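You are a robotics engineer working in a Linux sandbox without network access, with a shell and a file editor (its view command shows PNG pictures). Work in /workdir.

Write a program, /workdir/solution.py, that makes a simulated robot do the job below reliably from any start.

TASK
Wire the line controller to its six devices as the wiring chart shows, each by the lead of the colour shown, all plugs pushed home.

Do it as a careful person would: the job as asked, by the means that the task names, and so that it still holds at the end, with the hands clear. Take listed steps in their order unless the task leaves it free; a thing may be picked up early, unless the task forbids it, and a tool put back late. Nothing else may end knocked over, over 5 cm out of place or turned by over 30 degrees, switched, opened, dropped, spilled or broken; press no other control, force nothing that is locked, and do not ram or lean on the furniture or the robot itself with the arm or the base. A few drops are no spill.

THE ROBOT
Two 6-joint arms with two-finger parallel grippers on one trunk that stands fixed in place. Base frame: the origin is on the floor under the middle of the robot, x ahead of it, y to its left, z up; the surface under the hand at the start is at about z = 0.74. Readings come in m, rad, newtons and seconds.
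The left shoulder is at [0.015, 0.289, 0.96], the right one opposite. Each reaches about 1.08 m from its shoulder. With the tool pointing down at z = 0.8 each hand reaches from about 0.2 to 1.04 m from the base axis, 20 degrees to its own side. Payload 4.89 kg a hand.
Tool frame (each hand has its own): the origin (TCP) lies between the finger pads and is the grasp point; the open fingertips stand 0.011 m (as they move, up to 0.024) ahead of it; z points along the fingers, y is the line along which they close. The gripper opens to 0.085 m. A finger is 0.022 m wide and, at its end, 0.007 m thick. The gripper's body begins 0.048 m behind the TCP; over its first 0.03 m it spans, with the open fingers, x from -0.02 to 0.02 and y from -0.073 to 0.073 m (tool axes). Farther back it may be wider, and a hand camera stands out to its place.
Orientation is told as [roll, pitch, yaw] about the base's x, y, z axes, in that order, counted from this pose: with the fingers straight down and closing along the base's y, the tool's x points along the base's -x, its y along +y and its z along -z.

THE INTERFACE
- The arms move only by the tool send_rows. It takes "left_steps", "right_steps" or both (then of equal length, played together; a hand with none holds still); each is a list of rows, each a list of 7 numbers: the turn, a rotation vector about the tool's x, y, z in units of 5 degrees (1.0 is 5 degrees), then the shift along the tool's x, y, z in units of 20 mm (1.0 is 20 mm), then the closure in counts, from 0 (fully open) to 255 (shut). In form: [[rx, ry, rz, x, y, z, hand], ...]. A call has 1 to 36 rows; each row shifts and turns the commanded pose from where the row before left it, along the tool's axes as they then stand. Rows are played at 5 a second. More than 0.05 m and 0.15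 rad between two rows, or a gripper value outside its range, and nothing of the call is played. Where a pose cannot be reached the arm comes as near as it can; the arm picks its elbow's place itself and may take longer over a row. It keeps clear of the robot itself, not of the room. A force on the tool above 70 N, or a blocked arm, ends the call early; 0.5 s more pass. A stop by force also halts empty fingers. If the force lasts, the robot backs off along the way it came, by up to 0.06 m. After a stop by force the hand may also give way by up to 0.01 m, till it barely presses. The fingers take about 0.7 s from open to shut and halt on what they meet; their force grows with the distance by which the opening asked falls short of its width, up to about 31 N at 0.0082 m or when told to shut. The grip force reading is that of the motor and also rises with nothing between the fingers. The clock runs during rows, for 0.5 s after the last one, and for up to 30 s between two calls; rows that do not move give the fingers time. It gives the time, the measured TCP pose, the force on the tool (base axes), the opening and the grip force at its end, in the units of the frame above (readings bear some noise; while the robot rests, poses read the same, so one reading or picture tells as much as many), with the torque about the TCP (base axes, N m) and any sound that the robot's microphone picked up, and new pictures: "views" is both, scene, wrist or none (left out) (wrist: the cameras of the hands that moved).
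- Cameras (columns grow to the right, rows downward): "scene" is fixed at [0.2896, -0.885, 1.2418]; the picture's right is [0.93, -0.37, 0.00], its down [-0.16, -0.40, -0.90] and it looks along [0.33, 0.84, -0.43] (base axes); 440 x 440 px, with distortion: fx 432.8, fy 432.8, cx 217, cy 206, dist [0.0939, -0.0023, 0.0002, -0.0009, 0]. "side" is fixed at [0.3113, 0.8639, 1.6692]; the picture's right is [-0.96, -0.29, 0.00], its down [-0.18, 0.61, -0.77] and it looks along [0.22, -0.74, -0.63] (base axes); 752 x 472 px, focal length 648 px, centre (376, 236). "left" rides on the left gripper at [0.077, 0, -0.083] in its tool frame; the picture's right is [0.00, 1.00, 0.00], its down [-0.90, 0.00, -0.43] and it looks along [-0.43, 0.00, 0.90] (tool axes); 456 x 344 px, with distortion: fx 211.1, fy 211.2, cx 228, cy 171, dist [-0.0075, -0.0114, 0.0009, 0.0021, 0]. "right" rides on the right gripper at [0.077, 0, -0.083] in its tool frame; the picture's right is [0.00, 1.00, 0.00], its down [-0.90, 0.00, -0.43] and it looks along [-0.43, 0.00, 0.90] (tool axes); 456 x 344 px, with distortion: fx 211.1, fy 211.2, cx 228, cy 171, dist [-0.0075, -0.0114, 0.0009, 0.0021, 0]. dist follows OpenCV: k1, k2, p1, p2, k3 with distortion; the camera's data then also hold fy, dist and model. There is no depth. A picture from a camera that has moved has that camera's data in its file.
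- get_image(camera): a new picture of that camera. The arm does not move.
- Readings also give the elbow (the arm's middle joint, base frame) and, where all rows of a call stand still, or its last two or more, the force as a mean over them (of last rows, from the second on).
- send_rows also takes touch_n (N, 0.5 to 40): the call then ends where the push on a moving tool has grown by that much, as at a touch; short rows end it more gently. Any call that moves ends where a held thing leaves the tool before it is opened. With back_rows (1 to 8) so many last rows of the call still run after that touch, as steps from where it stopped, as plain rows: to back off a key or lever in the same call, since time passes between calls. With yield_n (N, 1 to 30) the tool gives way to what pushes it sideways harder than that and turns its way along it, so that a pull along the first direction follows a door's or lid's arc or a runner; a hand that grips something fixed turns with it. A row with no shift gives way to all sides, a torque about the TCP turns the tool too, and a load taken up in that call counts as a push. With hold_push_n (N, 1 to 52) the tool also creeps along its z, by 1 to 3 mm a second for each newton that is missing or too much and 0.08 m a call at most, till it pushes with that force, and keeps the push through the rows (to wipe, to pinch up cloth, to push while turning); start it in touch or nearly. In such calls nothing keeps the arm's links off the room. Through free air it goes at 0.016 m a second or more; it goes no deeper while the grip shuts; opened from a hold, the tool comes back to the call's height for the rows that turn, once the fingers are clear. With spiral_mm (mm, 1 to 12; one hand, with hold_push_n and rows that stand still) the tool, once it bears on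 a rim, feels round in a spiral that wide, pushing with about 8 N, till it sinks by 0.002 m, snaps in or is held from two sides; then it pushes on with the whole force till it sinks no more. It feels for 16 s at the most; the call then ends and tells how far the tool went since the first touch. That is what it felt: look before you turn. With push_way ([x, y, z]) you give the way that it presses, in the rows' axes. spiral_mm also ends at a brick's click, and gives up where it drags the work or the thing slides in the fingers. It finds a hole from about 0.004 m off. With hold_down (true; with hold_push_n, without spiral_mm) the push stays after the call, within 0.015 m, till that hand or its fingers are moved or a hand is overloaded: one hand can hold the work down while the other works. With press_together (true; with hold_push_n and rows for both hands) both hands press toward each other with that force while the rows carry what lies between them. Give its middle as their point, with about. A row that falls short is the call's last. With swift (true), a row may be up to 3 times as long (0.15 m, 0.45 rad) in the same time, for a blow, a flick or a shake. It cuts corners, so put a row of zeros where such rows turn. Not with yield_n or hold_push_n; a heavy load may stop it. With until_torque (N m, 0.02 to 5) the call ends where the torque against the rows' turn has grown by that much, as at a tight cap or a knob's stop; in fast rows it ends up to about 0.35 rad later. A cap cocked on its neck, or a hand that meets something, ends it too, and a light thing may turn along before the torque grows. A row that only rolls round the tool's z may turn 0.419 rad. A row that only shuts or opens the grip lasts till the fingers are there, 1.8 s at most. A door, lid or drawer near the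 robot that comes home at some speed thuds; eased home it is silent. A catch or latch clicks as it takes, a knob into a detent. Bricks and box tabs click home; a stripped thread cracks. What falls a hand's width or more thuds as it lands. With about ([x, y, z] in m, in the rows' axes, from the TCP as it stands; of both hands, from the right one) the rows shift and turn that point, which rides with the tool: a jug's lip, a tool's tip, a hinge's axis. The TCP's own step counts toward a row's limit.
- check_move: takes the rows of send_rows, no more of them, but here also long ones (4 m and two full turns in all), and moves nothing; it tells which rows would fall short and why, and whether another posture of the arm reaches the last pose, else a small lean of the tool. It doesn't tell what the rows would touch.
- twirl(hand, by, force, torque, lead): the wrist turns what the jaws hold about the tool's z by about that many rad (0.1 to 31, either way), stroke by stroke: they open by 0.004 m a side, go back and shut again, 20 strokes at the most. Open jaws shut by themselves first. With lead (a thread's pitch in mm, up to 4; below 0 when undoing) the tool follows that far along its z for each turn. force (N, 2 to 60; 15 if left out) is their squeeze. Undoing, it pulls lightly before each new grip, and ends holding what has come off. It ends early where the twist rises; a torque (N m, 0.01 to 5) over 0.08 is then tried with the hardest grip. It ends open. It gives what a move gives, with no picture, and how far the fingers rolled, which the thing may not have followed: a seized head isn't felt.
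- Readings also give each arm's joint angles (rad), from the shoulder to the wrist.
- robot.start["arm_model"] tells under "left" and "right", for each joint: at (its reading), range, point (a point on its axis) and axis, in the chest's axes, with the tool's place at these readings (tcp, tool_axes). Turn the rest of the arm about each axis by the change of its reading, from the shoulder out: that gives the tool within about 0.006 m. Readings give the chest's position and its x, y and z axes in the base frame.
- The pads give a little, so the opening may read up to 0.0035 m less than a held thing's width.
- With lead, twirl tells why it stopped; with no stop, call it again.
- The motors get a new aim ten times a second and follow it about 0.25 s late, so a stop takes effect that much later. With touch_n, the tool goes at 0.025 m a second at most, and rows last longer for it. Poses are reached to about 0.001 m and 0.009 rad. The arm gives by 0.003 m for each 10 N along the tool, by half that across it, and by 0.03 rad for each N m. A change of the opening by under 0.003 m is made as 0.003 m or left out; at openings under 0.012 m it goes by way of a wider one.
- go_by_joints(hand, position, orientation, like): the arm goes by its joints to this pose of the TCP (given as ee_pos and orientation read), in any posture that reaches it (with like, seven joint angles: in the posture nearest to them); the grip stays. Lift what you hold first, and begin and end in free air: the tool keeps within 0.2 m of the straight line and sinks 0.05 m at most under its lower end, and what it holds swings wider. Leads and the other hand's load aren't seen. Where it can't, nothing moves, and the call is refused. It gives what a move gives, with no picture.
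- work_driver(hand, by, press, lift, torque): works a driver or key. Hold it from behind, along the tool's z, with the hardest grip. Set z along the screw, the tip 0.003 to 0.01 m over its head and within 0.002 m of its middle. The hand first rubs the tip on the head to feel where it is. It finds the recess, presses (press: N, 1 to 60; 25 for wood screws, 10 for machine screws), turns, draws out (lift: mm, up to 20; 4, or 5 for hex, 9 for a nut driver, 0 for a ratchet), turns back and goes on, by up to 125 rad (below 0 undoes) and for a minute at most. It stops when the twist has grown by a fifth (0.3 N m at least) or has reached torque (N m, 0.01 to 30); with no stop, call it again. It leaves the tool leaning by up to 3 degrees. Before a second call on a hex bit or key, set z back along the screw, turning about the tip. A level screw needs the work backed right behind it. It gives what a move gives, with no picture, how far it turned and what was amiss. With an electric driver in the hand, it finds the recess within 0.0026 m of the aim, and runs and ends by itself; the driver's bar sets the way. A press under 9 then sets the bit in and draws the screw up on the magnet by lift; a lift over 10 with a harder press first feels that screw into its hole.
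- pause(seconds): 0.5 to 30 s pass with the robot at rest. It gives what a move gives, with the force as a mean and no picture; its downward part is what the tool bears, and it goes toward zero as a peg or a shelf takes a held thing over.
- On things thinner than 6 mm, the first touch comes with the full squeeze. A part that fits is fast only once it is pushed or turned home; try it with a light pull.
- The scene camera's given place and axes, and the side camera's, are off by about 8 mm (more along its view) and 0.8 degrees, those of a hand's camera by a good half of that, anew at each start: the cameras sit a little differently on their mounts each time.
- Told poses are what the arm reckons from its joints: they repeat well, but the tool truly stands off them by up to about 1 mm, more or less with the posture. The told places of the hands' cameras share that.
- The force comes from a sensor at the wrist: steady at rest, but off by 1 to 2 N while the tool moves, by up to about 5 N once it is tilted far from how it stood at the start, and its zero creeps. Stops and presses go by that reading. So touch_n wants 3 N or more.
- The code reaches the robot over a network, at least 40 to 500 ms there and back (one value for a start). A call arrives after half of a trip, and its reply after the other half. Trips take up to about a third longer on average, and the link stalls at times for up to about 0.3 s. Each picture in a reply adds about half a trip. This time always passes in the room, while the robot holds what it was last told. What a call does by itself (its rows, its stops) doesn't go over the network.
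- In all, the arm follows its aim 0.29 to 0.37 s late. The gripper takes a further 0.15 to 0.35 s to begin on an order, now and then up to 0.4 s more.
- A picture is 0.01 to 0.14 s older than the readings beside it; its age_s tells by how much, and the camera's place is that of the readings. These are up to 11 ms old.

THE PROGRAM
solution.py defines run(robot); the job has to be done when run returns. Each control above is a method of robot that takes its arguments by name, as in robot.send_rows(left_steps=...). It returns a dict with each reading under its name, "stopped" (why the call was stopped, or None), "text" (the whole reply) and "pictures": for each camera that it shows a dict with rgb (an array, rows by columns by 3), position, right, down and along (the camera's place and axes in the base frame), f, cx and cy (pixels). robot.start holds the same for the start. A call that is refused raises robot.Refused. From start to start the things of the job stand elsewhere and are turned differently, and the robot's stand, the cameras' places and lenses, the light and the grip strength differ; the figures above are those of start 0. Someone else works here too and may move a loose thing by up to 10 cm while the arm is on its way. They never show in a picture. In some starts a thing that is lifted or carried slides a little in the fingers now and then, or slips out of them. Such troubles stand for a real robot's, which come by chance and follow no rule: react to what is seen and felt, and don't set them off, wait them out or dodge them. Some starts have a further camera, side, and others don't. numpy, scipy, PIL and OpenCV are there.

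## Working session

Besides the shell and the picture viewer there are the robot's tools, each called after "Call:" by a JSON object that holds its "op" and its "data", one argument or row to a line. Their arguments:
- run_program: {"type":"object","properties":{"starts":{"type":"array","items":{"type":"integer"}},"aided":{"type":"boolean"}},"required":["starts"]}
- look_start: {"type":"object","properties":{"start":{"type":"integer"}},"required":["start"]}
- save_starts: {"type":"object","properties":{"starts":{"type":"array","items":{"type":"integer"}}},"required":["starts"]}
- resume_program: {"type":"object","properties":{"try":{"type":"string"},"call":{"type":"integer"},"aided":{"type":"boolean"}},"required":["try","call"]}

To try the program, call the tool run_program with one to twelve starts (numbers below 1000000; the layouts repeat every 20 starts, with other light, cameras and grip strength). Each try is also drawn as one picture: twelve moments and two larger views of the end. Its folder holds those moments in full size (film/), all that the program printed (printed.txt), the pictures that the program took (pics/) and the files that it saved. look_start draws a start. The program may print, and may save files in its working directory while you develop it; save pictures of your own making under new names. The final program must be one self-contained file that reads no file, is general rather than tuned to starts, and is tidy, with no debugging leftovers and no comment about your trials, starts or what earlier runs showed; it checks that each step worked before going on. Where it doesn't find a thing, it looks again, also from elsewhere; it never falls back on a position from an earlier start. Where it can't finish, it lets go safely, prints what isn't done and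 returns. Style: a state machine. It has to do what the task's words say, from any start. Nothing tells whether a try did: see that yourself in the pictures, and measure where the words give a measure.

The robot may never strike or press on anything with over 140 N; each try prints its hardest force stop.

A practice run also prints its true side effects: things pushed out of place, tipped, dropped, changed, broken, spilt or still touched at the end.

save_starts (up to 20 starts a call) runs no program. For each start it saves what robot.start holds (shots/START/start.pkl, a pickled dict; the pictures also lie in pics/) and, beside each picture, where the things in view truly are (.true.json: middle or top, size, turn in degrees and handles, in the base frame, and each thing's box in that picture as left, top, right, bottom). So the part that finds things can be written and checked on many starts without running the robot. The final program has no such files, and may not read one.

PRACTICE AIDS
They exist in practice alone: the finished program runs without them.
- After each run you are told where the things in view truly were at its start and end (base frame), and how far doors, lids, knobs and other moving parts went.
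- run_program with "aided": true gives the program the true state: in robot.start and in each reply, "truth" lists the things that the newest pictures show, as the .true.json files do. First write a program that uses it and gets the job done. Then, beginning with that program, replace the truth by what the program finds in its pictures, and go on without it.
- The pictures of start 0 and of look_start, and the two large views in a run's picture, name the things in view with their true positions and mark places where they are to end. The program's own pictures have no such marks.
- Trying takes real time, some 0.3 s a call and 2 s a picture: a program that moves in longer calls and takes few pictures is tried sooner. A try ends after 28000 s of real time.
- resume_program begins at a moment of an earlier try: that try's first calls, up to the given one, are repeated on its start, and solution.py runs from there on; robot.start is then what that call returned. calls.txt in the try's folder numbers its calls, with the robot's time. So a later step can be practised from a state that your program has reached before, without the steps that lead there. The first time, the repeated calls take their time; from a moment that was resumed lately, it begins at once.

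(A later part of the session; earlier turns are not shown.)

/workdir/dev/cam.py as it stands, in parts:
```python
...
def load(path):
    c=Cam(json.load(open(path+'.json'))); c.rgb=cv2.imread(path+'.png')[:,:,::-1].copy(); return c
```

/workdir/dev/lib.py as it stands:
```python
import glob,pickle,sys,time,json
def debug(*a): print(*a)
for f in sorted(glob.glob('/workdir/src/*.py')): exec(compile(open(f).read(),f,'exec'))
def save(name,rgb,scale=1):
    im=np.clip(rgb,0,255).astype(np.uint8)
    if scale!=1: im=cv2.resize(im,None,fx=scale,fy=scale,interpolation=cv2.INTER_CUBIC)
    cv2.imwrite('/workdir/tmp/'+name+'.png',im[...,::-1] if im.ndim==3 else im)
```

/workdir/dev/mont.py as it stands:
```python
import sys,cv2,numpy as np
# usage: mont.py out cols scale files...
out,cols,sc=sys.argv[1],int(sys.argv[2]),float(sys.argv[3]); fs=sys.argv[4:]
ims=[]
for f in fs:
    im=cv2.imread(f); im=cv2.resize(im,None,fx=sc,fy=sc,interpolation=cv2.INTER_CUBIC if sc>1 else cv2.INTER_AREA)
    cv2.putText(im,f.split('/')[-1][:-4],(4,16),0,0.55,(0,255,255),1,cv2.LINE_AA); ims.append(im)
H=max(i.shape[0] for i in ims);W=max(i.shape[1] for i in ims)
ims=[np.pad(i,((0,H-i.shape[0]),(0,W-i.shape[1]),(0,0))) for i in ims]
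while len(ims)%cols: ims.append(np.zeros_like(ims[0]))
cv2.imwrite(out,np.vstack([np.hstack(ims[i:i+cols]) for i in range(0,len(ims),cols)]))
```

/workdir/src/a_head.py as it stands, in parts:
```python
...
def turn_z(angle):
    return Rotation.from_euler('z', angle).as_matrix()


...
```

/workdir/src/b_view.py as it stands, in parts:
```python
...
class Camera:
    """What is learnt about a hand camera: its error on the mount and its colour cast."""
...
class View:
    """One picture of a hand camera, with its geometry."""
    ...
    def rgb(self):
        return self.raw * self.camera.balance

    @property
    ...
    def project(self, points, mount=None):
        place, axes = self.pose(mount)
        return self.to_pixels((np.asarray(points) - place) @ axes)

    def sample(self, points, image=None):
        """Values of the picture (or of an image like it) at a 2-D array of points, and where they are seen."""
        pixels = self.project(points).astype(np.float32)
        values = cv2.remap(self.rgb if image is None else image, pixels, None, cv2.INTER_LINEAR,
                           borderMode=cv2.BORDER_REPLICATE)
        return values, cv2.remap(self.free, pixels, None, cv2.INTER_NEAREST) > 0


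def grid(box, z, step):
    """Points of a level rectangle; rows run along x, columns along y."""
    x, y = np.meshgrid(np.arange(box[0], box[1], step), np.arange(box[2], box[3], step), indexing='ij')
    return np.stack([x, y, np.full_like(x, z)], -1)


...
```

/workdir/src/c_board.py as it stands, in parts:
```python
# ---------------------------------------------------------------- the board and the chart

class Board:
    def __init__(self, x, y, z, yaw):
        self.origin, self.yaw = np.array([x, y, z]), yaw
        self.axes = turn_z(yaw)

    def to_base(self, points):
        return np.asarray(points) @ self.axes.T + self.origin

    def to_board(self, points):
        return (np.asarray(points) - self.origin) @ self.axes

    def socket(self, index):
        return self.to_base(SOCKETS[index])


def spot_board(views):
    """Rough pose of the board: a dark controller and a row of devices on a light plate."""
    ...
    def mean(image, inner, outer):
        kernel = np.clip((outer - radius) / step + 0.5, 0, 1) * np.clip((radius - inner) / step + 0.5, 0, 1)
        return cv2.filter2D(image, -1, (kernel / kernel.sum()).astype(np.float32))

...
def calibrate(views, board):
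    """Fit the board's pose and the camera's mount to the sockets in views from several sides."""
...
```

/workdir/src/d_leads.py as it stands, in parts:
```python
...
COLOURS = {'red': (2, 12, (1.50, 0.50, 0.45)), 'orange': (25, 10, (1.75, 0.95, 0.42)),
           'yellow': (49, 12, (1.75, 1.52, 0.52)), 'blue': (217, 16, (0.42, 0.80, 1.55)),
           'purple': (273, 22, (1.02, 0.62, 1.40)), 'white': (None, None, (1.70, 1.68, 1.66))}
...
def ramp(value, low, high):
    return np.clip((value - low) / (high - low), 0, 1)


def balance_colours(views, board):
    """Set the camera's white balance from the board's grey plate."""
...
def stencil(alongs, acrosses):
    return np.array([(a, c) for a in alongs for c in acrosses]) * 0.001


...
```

View /workdir/tmp/m.png

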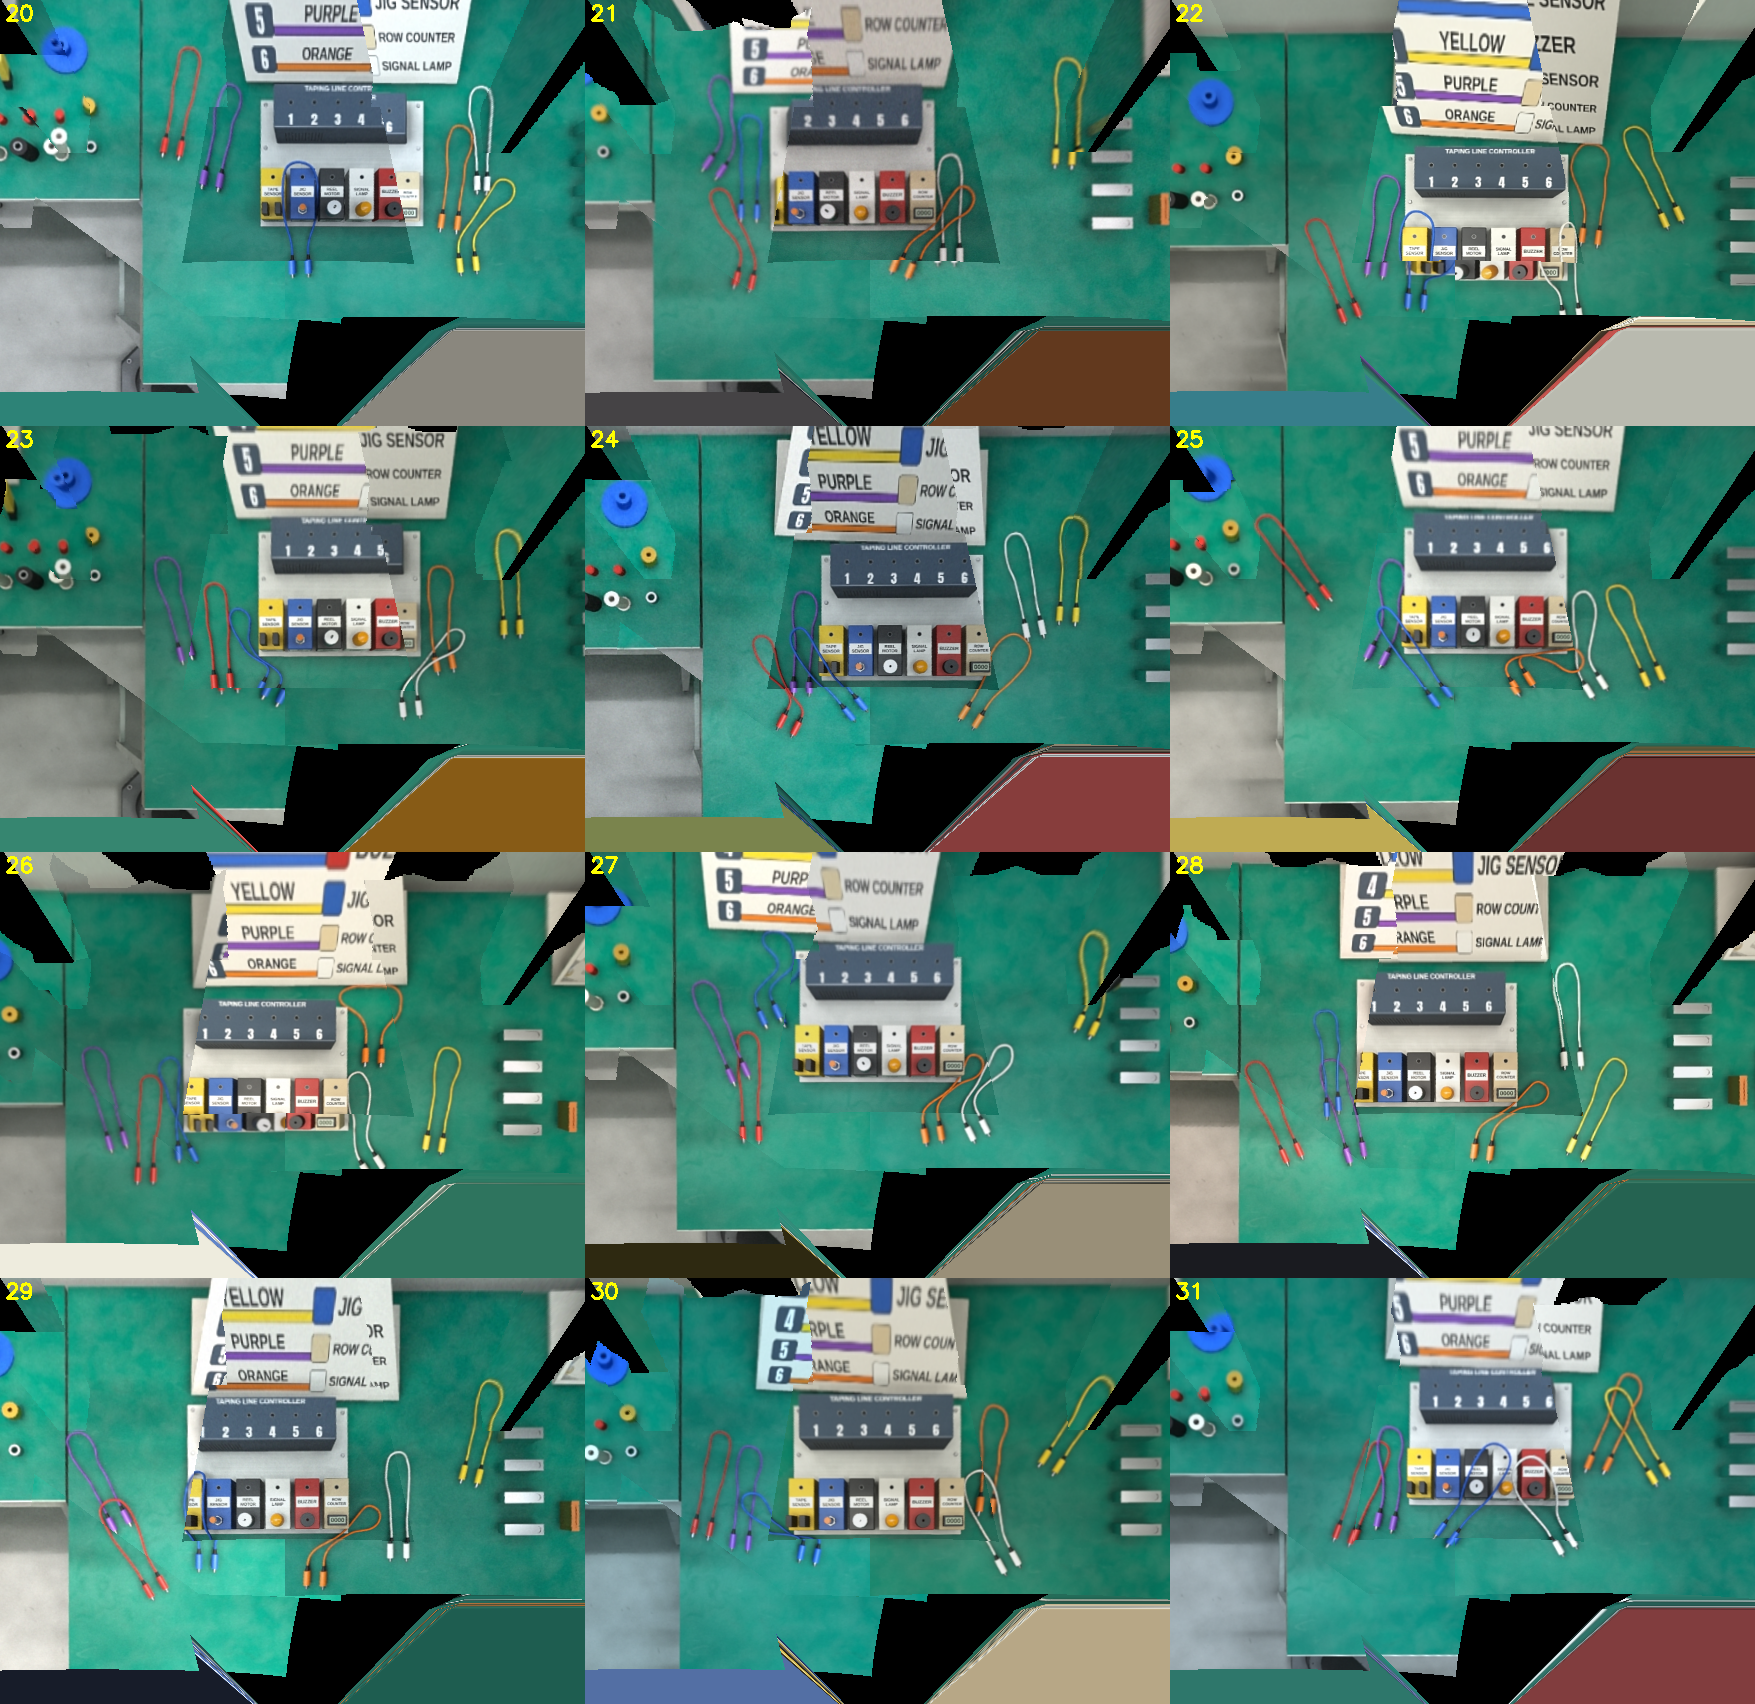

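```bash
cd /workdir; python dev/mont.py tmp/m.png 3 1.3 runs/006_start2{0,2,4,7,8}/pics/008_right.png runs/006_start30/pics/008_right.png; python - <<'EOF'
import pickle,json
s=pickle.load(open('shots/0/start.pkl','rb'))
print(json.dumps(s['arm_model'])); print([k for k in s])
EOF
```

```text
{"left": {"at": [0.33057, 0.17157, 0.0, 1.47917, 1.65143, 1.5708, 0.33074], "range": [[-2.96706, 2.96706], [-1.65806, 1.95477], [0.0, 0.0], [0.03491, 2.86234], [-1.15192, 4.76475], [-2.96706, 2.96706], [-3.05433, 3.05433]], "point": [[0.06, 0.42, 0.0], [0.0152, 0.2895, 0.0], [0.0152, 0.2895, 0.0], [0.1264, 0.3898, 0.4188], [0.496, 0.263, 0.3874], [0.4547, 0.1429, 0.3874], [0.5494, 0.1104, 0.2875]], "axis": [[0.0, 0.0, -1.0], [0.3246, 0.9459, 0.0], [0.0, 0.0, 0.0], [0.3246, 0.9459, 0.0], [-0.3246, -0.9459, 0.0], [0.9459, -0.3246, 0.0007], [-0.0006, 0.0001, 1.0]], "slides": [false, false, false, false, false, false, false], "tcp": [0.5495, 0.1104, 0.1455], "tool_axes": [[-1.0, -0.0001, -0.0006], [-0.0001, 1.0, -0.0001], [0.0006, -0.0001, -1.0]]}, "right": {"at": [-0.08203, 0.18413, 0.0, 1.56835, 1.75214, 1.57115, -0.08221], "range": [[-2.96706, 2.96706], [-1.65806, 1.95477], [0.0, 0.0], [0.03491, 2.86234], [-1.15192, 4.76475], [-2.96706, 2.96706], [-3.05433, 3.05433]], "point": [[0.06, -0.42, 0.0], [0.0713, -0.2825, 0.0], [0.0713, -0.2825, 0.0], [0.1381, -0.4194, 0.4178], [0.5224, -0.451, 0.347], [0.5328, -0.3244, 0.347], [0.6324, -0.3326, 0.247]], "axis": [[0.0, 0.0, 1.0], [0.0819, 0.9966, 0.0], [0.0, 0.0, 0.0], [0.0819, 0.9966, 0.0], [-0.0819, -0.9966, 0.0], [-0.9966, 0.0819, 0.0002], [-0.0003, -0.0003, -1.0]], "slides": [false, false, false, false, false, false, false], "tcp": [0.6324, -0.3327, 0.105], "tool_axes": [[-1.0, -0.0002, 0.0003], [-0.0002, 1.0, -0.0003], [-0.0003, -0.0003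, -1.0]]}}
['stopped', 'text', 'clock', 'left_ee_pos', 'left_orientation', 'left_wrist_force', 'left_torque', 'left_finger_gap', 'left_grasp_force', 'left_joint angles', 'left_elbow', 'right_ee_pos', 'right_orientation', 'right_wrist_force', 'right_torque', 'right_finger_gap', 'right_grasp_force', 'right_joint angles', 'right_elbow', 'chest position', 'chest axes', 'pictures', 'arm_model']
```

View /workdir/tmp/m.png

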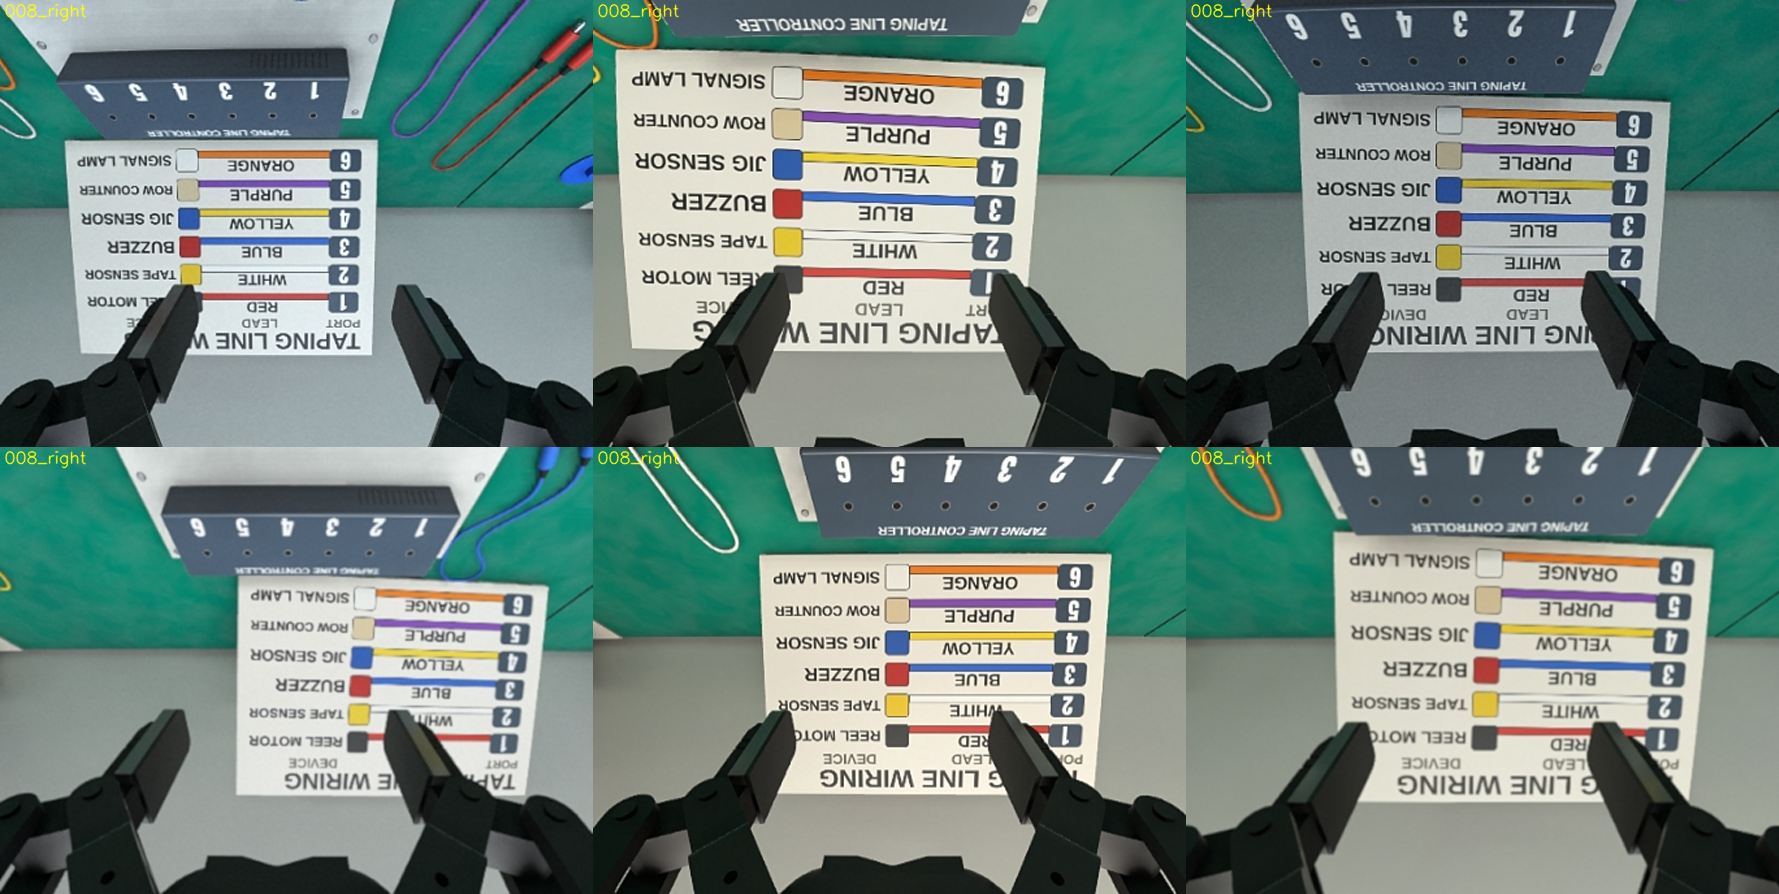

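```bash
cd /workdir; cat > dev/prep.py <<'EOF'
exec(open('/workdir/dev/lib.py').read())
def debug(*a): pass
out={}
for s in range(20,32):
    log=pickle.load(open(f'runs/006_start{s}/log.pkl','rb'))
    cams={h:Camera() for h in HANDS}
    V=[{h:View(p,cams[h],0.085) for h,p in o['pictures'].items()} for o in log]
    b=calibrate([v['right'] for v in V[1:5]],spot_board(list(V[0].values())))
    balance_colours([v['right'] for v in V[1:5]],b); balance_colours([V[0]['left']],b)
    out[s]=(list(b.origin)+[b.yaw],{h:(cams[h].mount,cams[h].balance) for h in HANDS})
pickle.dump(out,open('tmp/cal.pkl','wb'))
EOF
python dev/prep.py
cat >> dev/lib.py <<'EOF'
def survey(s):
    log=pickle.load(open(f'/workdir/runs/006_start{s}/log.pkl','rb')); b,c=pickle.load(open('/workdir/tmp/cal.pkl','rb'))[s]
    cams={h:Camera() for h in HANDS}
    for h in HANDS: cams[h].mount,cams[h].balance=c[h]
    return [{h:View(p,cams[h],0.085) for h,p in o['pictures'].items()} for o in log],Board(*b),log
np.set_printoptions(suppress=True,linewidth=200,precision=4)
EOF
cat > dev/t_chart0.py <<'EOF'
exec(open('/workdir/dev/lib.py').read())
# corners picked from the montage (scale 1.3)
C={20:(0,0,[(376,140),(65,141),(80,354),(372,354)]),22:(593,0,[(1046,68),(615,50),(632,348),(1020,352)]),24:(1186,0,[(1671,102),(1299,95),(1309,351),(1651,353)]),27:(0,447,[(549,587),(238,577),(236,794),(526,795)]),28:(593,447,[(1111,554),(760,555),(776,794),(1093,794)]),30:(1186,447,[(1714,549),(1334,532),(1341,801),(1688,803)])}
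ims=[]
for s,(ox,oy,px) in C.items():
    V,b,_=survey(s); v=V[5]['right']; px=(np.array(px)-[ox,oy]+.5)/1.3-.5
    def corners(x,uv=None):
        R=turn_z(x[2]); up=R@[np.sin(x[3]),0,np.cos(x[3])]; left=R@[0,1,0]; o=np.array([x[0],x[1],0.742])
        if uv is not None: return o+uv[...,:1]*up+uv[...,1:2]*left
        return np.array([o+left*x[4]/2,o-left*x[4]/2,o-left*x[4]/2+up*x[5],o+left*x[4]/2+up*x[5]])
    f=least_squares(lambda x:(v.project(corners(x))-px).ravel(),[0.85,0,0,0.3,0.3,0.25])
    print(s,b.to_board([f.x[0],f.x[1],.74])[:2],np.degrees(f.x[2:4]),f.x[4:],np.abs(f.fun).max().round(1))
    rgb,_=v.sample(corners(f.x,grid((0,0.28,-0.18,0.18),0,0.001))); ims.append(rgb[::-1,::-1])
save('m',np.vstack([np.hstack(ims[:3]),np.hstack(ims[3:])]),1.5)
EOF
python dev/t_chart0.py
```

```text
20 [ 0.2076 -0.0216] [ 0.0707 29.4658] [0.4251 0.3027] 0.9
22 [ 0.201  -0.0192] [-3.3511 30.2105] [0.4317 0.3088] 0.8
24 [0.1981 0.0426] [-1.5036 29.7189] [0.4289 0.3063] 1.4
27 [0.212 0.129] [-2.7092 30.2408] [0.4364 0.3071] 1.0
28 [ 0.2141 -0.0103] [ 0.3595 30.8399] [0.4248 0.3085] 1.0
30 [0.1974 0.0383] [-3.3002 30.1378] [0.4281 0.3076] 1.2
```

View /workdir/tmp/m.png

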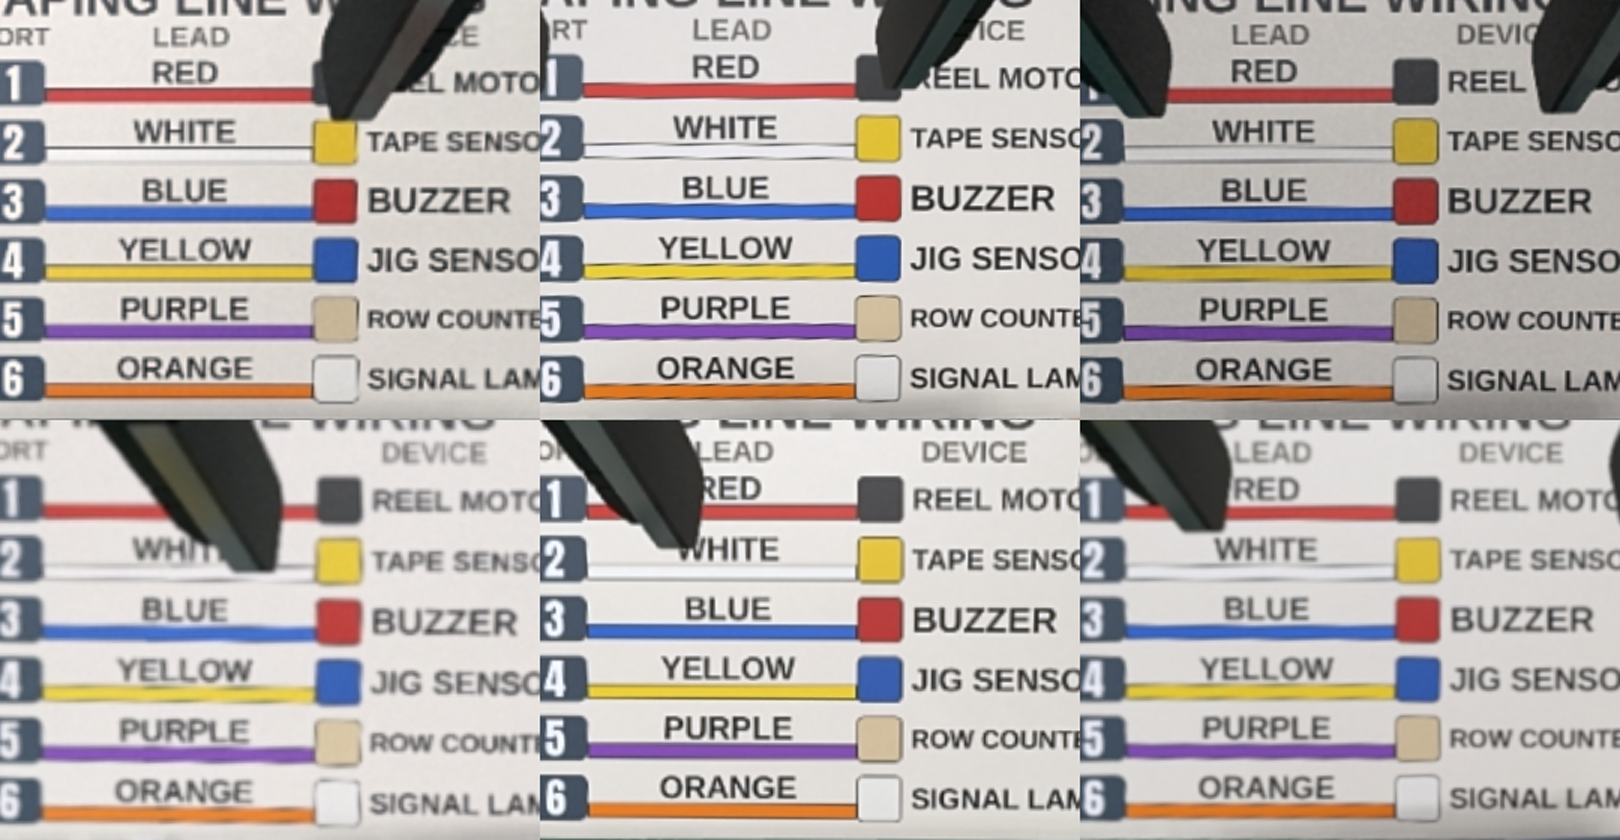

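```bash
cd /workdir
python - <<'EOF'
import re
p='/workdir/src/b_view.py'; s=open(p).read()
s=s.replace("        return self.raw * self.camera.balance\n","        return np.minimum(self.raw * self.camera.balance, 255 * self.camera.balance.min())\n")
open(p,'w').write(s)
p='/workdir/src/d_leads.py'; s=open(p).read()
s=s.replace("'yellow': (49, 12,","'yellow': (53, 13,")
open(p,'w').write(s)
EOF
cat > src/e_chart.py <<'EOF'
# ---------------------------------------------------------------- the chart

CHART_LEAN, CHART_HALF_WIDTH = np.radians(30), 0.214
CHART_ROWS = 0.2265 - 0.0397 * np.arange(6)


def chart_spots(ups, lefts):
    """Points of each of the chart's rows, in its own frame: origin under its middle, x away from the reader."""
    up, left = np.moveaxis(stencil(ups, lefts) + np.c_[CHART_ROWS, 0 * CHART_ROWS][:, None], -1, 0)
    return np.stack([up * np.sin(CHART_LEAN), left, 0.002 + up * np.cos(CHART_LEAN)], -1)


def locate_chart(view, board):
    """Pose of the chart behind the board, from the pattern of its port badges and lead bars."""
    inked = np.hstack([chart_spots((-9, 0, 9), (155, 181)), chart_spots((-8.5,), (130, 60, -10))]).reshape(-1, 3)
    blank = np.hstack([chart_spots((-19, 19), (168,)), chart_spots((0,), (195,)), chart_spots((8,), (140, -20)),
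                       chart_spots((-19,), (130, -10))]).reshape(-1, 3)
    paper = view.rgb.min(axis=2)
    ink = ramp(paper / np.percentile(paper[view.free > 0], 93), 0.8, 0.45).astype(np.float32)
    pose, score = np.array([0.25, 0.0, 0.0]), 0.0
    for blur, steps, counts in ((1.5, (0.006, 0.008, 0.04), (15, 32, 5)), (0.7, (0.0015, 0.002, 0.01), (4, 4, 4))):
        image = cv2.GaussianBlur(ink, (0, 0), blur)
        xs, ys, yaws = (value + step * np.arange(-n, n + 1) for value, step, n in zip(pose, steps, counts))
        places = np.array([[x, y, 0.0] for x in xs for y in ys])
        score = -1.0
        for yaw in yaws:
            points = places[:, None] + np.vstack([inked, blank]) @ turn_z(yaw).T
            values, seen = view.sample(board.to_base(points), image)
            values[~seen] = 0.5
            scores = values[:, :len(inked)].mean(axis=1) - values[:, len(inked):].mean(axis=1)
            if scores.max() > score:
                score, pose = scores.max(), np.r_[places[scores.argmax(), :2], yaw]
    debug('chart', pose, score)  # DEV
    return Frame(*board.to_base([*pose[:2], 0.0]), board.yaw + pose[2]) if score > 0.55 else None


def match_colours(these, those):
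    """For each of these colours, the index of its match among those; None unless the match is clear."""
    def signature(colours):
        logs = np.log(np.asarray(colours) / np.mean(colours) + 0.25)
        return logs - 0.5 * logs.mean(axis=1, keepdims=True)

    costs = np.linalg.norm(signature(these)[:, None] - signature(those), axis=2)
    match = linear_sum_assignment(costs)[1]
    own = costs[np.arange(len(match)), match]
    swaps = costs[:, match] + costs[:, match].T - own - own[:, None]
    debug('match', own.max().round(2), np.sort(swaps, axis=None)[len(match)].round(2))  # DEV
    return match if own.max() < 0.45 and np.sort(swaps, axis=None)[len(match)] > 0.08 else None


def median_colours(views, patches):
    """The colour of each patch of points; None if one of them is hidden."""
    rgb, seen = (np.concatenate(part, axis=1) for part in zip(*(view.sample(patches) for view in views)))
    if seen.mean(axis=1).min() < 0.3:
        return None
    return np.array([np.median(row[shown], axis=0) for row, shown in zip(rgb, seen)])


def read_chart(view, chart, board_views, board):
    """For ports 1 to 6, the lead's colour and the index of the device whose housing has the swatch's colour."""
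    bars = median_colours([view], chart.to_base(chart_spots((-8.5,), range(-15, 140, 10))))
    swatches = median_colours([view], chart.to_base(chart_spots((-7, 0, 7), (-37, -44, -51))))
    tops = np.pad(stencil((-10, -5, 0, 5, 10), (-17, -13, -9, 9, 13, 17)), ((0, 0), (0, 1)))
    housings = median_colours(board_views, board.to_base(SOCKETS[:6, None] + tops))
    if bars is None or swatches is None or housings is None:
        return None
    colours = match_colours(bars, [own for _, _, own in COLOURS.values()])
    devices = match_colours(swatches, housings)
    if colours is None or devices is None:
        return None
    return [(list(COLOURS)[colour], int(device)) for colour, device in zip(colours, devices)]


EOF
python - <<'EOF'
p='/workdir/src/c_board.py'; s=open(p).read()
s=s.replace("# ---------------------------------------------------------------- the board and the chart","# ---------------------------------------------------------------- the board")
s=s.replace("class Board:\n","class Frame:\n    \"\"\"An upright frame that stands on the bench.\"\"\"\n\n").replace("Board(","Frame(").replace("to_board","to_local")
s=s.replace("\n    def socket(self, index):\n        return self.to_base(SOCKETS[index])\n","")
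open(p,'w').write(s)
for p in ('/workdir/src/d_leads.py','/workdir/dev/lib.py'):
    s=open(p).read().replace("to_board","to_local").replace("Board(","Frame("); open(p,'w').write(s)
EOF
cat > dev/t_chart.py <<'EOF'
exec(open('/workdir/dev/lib.py').read())
for s in range(20,32):
    V,b,_=survey(s); t=time.process_time(); c=locate_chart(V[5]['right'],b)
    print(s,read_chart(V[5]['right'],c,[v['right'] for v in V[1:5]],b),round(time.process_time()-t,2))
EOF
python dev/t_chart.py | paste - - - -; sed -i 's/Board(/Frame(/' dev/t_plug.py; python dev/t_plug.py | cut -c1-330
```

```text
chart [ 0.2065 -0.018   0.    ] 0.943487	20 None 0.19	chart [ 0.1975  0.034  -0.01  ] 0.9334388	match 0.14 0.53
match 0.18 0.37	21 [('red', 2), ('white', 0), ('blue', 4), ('yellow', 1), ('purple', 5), ('orange', 3)] 0.17	chart [ 0.2005 -0.018  -0.04  ] 0.867563	match 0.21 0.46
match 0.32 0.33	22 [('red', 2), ('white', 0), ('blue', 4), ('yellow', 1), ('purple', 5), ('orange', 3)] 0.16	chart [ 0.196 -0.002 -0.01 ] 0.9415946	23 None 0.16
chart [ 0.196  0.046 -0.01 ] 0.81538284	match 0.2 0.39	match 0.15 0.38	24 [('red', 2), ('white', 0), ('blue', 4), ('yellow', 1), ('purple', 5), ('orange', 3)] 0.15
chart [ 0.2095 -0.044  -0.02  ] 0.9411279	match 0.19 0.55	match 0.18 0.33	25 [('red', 2), ('white', 0), ('blue', 4), ('yellow', 1), ('purple', 5), ('orange', 3)] 0.16
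chart [ 0.2125 -0.064   0.01  ] 0.8808262	26 None 0.15	chart [ 0.205  0.132 -0.06 ] 0.8858339	match 0.1 0.51
match 0.18 0.34	27 [('red', 2), ('white', 0), ('blue', 4), ('yellow', 1), ('purple', 5), ('orange', 3)] 0.15	chart [ 0.217 -0.006  0.02 ] 0.9137273	match 0.16 0.52
match 0.16 0.3	28 [('red', 2), ('white', 0), ('blue', 4), ('yellow', 1), ('purple', 5), ('orange', 3)] 0.16	chart [ 0.19  -0.054  0.   ] 0.8478452	match 0.16 0.46
match 0.15 0.27	29 [('red', 2), ('white', 0), ('blue', 4), ('yellow', 1), ('purple', 5), ('orange', 3)] 0.16	chart [ 0.199  0.042 -0.04 ] 0.9181276	match 0.15 0.44
match 0.21 0.33	30 [('red', 2), ('white', 0), ('blue', 4), ('yellow', 1), ('purple', 5), ('orange', 3)] 0.16	chart [ 0.1975 -0.006  -0.06  ] 0.85686636	match 0.19 0.54
match 0.17 0.26	31 [('red', 2), ('white', 0), ('blue', 4), ('yellow', 1), ('purple', 5), ('orange', 3)] 0.16		
20 1.34 24  [('orange', [0.6, -0.33], 0.99), ('orange', [0.6, -0.36], 0.98), ('blue', [0.51, -0.08], 0.95), ('blue', [0.51, -0.05], 0.95), ('yellow', [0.84, 0.37], 0.72), ('orange', [0.91, -0.2], 0.67), ('white', [0.89, -0.14], 0.67), ('orange', [0.91, -0.15], 0.66), ('purple', [0.96, -0.25], 0.65), ('purple', [0.96, -0.1], 0.64
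21 1.28 27  FLIP yellow plug -94.0 [('orange', [0.52, -0.11], 0.97), ('orange', [0.53, -0.08], 0.95), ('white', [0.88, 0.04], 0.66), ('orange', [0.9, 0.16], 0.65), ('orange', [0.89, 0.1], 0.64), ('purple', [0.95, 0.18], 0.64), ('purple', [0.95, 0.12], 0.63), ('orange', [0.9, 0.07], 0.62), ('orange', [0.89, 0.17], 0.62), ('white'
22 1.27 37  MISS white plug [0.424, -0.239, 0.746] [('orange', [0.58, -0.31], 0.99), ('orange', [0.59, -0.27], 0.98), ('orange', [0.81, -0.14], 0.67), ('white', [0.79, -0.0], 0.67), ('white', [0.79, -0.14], 0.66), ('orange', [0.8, -0.02], 0.64), ('white', [0.79, -0.03], 0.64), ('purple', [0.84, 0.01], 0.63), ('white', [0.79, 0.0
23 1.19 24  [('blue', [0.53, 0.03], 0.96), ('blue', [0.51, -0.0], 0.96), ('red', [0.55, 0.09], 0.93), ('orange', [0.58, -0.33], 0.89), ('orange', [0.58, -0.36], 0.86), ('white', [0.87, -0.17], 0.64), ('white', [0.89, 0.07], 0.64), ('purple', [0.95, -0.13], 0.64), ('orange', [0.89, -0.15], 0.64), ('blue', [0.56, 0.0], 0.63), ('or
24 1.31 30  [('orange', [0.46, -0.24], 0.95), ('orange', [0.48, -0.21], 0.94), ('white', [0.84, 0.12], 0.68), ('white', [0.86, 0.12], 0.67), ('orange', [0.85, -0.07], 0.67), ('orange', [0.84, 0.11], 0.67), ('orange', [0.84, 0.01], 0.64), ('purple', [0.89, -0.1], 0.64), ('purple', [0.89, 0.15], 0.63), ('blue', [0.57, 0.11], 0.62)
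25 1.27 22  [('orange', [0.53, -0.14], 0.96), ('orange', [0.55, -0.17], 0.95), ('orange', [0.91, -0.16], 0.68), ('orange', [0.91, -0.11], 0.67), ('purple', [0.96, -0.11], 0.64), ('white', [0.9, -0.1], 0.6), ('orange', [0.58, -0.15], 0.59), ('blue', [0.64, 0.12], 0.58), ('white', [0.61, 0.07], 0.58), ('white', [0.75, 0.07], 0.56)
26 1.36 26  MISS white plug [0.416, -0.183, 0.746] MISS white plug [0.433, -0.21, 0.746] FLIP blue plug 96.0 FLIP blue plug 116.0 [('orange', [0.65, -0.18], 0.97), ('orange', [0.65, -0.22], 0.95), ('orange', [0.64, -0.17], 0.84), ('white', [0.86, 0.18], 0.65), ('orange', [0.81, -0.02], 0.64), ('white', [0.83, 0.16], 0.63), ('whi
27 1.22 30  [('orange', [0.5, -0.16], 0.98), ('orange', [0.49, -0.13], 0.96), ('orange', [0.91, 0.2], 0.69), ('orange', [0.91, 0.09], 0.68), ('orange', [0.92, 0.12], 0.68), ('white', [0.93, 0.26], 0.65), ('orange', [0.92, 0.21], 0.63), ('orange', [0.92, 0.17], 0.63), ('orange', [0.93, 0.2], 0.63), ('purple', [0.97, 0.07], 0.62),
28 1.23 26  [('orange', [0.45, -0.09], 0.87), ('orange', [0.46, -0.06], 0.85), ('white', [0.84, 0.16], 0.67), ('white', [0.87, 0.16], 0.67), ('orange', [0.86, 0.13], 0.65), ('purple', [0.91, 0.09], 0.64), ('white', [0.85, 0.13], 0.64), ('orange', [0.86, 0.02], 0.64), ('purple', [0.91, 0.19], 0.62), ('white', [0.93, -0.21], 0.6),
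29 1.18 31  [('orange', [0.46, -0.07], 0.96), ('orange', [0.46, -0.1], 0.96), ('white', [0.84, 0.15], 0.69), ('purple', [0.88, -0.08], 0.68), ('white', [0.85, 0.12], 0.65), ('white', [0.82, -0.02], 0.65), ('white', [0.9, 0.1], 0.63), ('orange', [0.83, 0.0], 0.63), ('purple', [0.88, 0.15], 0.63), ('white', [0.93, 0.09], 0.63), ('
30 1.26 33  [('orange', [0.6, -0.23], 0.98), ('orange', [0.6, -0.27], 0.89), ('white', [0.86, 0.16], 0.68), ('white', [0.83, 0.0], 0.65), ('white', [0.83, 0.13], 0.64), ('orange', [0.84, 0.12], 0.63), ('orange', [0.85, 0.06], 0.63), ('white', [0.83, 0.05], 0.62), ('orange', [0.85, 0.13], 0.61), ('white', [0.83, 0.09], 0.61), ('w
31 1.09 19  [('orange', [0.68, -0.32], 0.94), ('orange', [0.69, -0.29], 0.94), ('orange', [0.9, -0.13], 0.67), ('white', [0.54, -0.2], 0.67), ('orange', [0.9, -0.09], 0.66), ('white', [0.89, -0.08], 0.66), ('blue', [0.58, -0.01], 0.65), ('white', [0.89, 0.06], 0.6), ('orange', [0.9, 0.06], 0.56)]
[ 0.66  0.08 -0.32  0.95  1.  ] [1.36 1.04 2.05 0.08 0.  ] [0.6  0.69 0.75 0.77 0.79 0.84 0.85 0.86 0.87 0.88]
```

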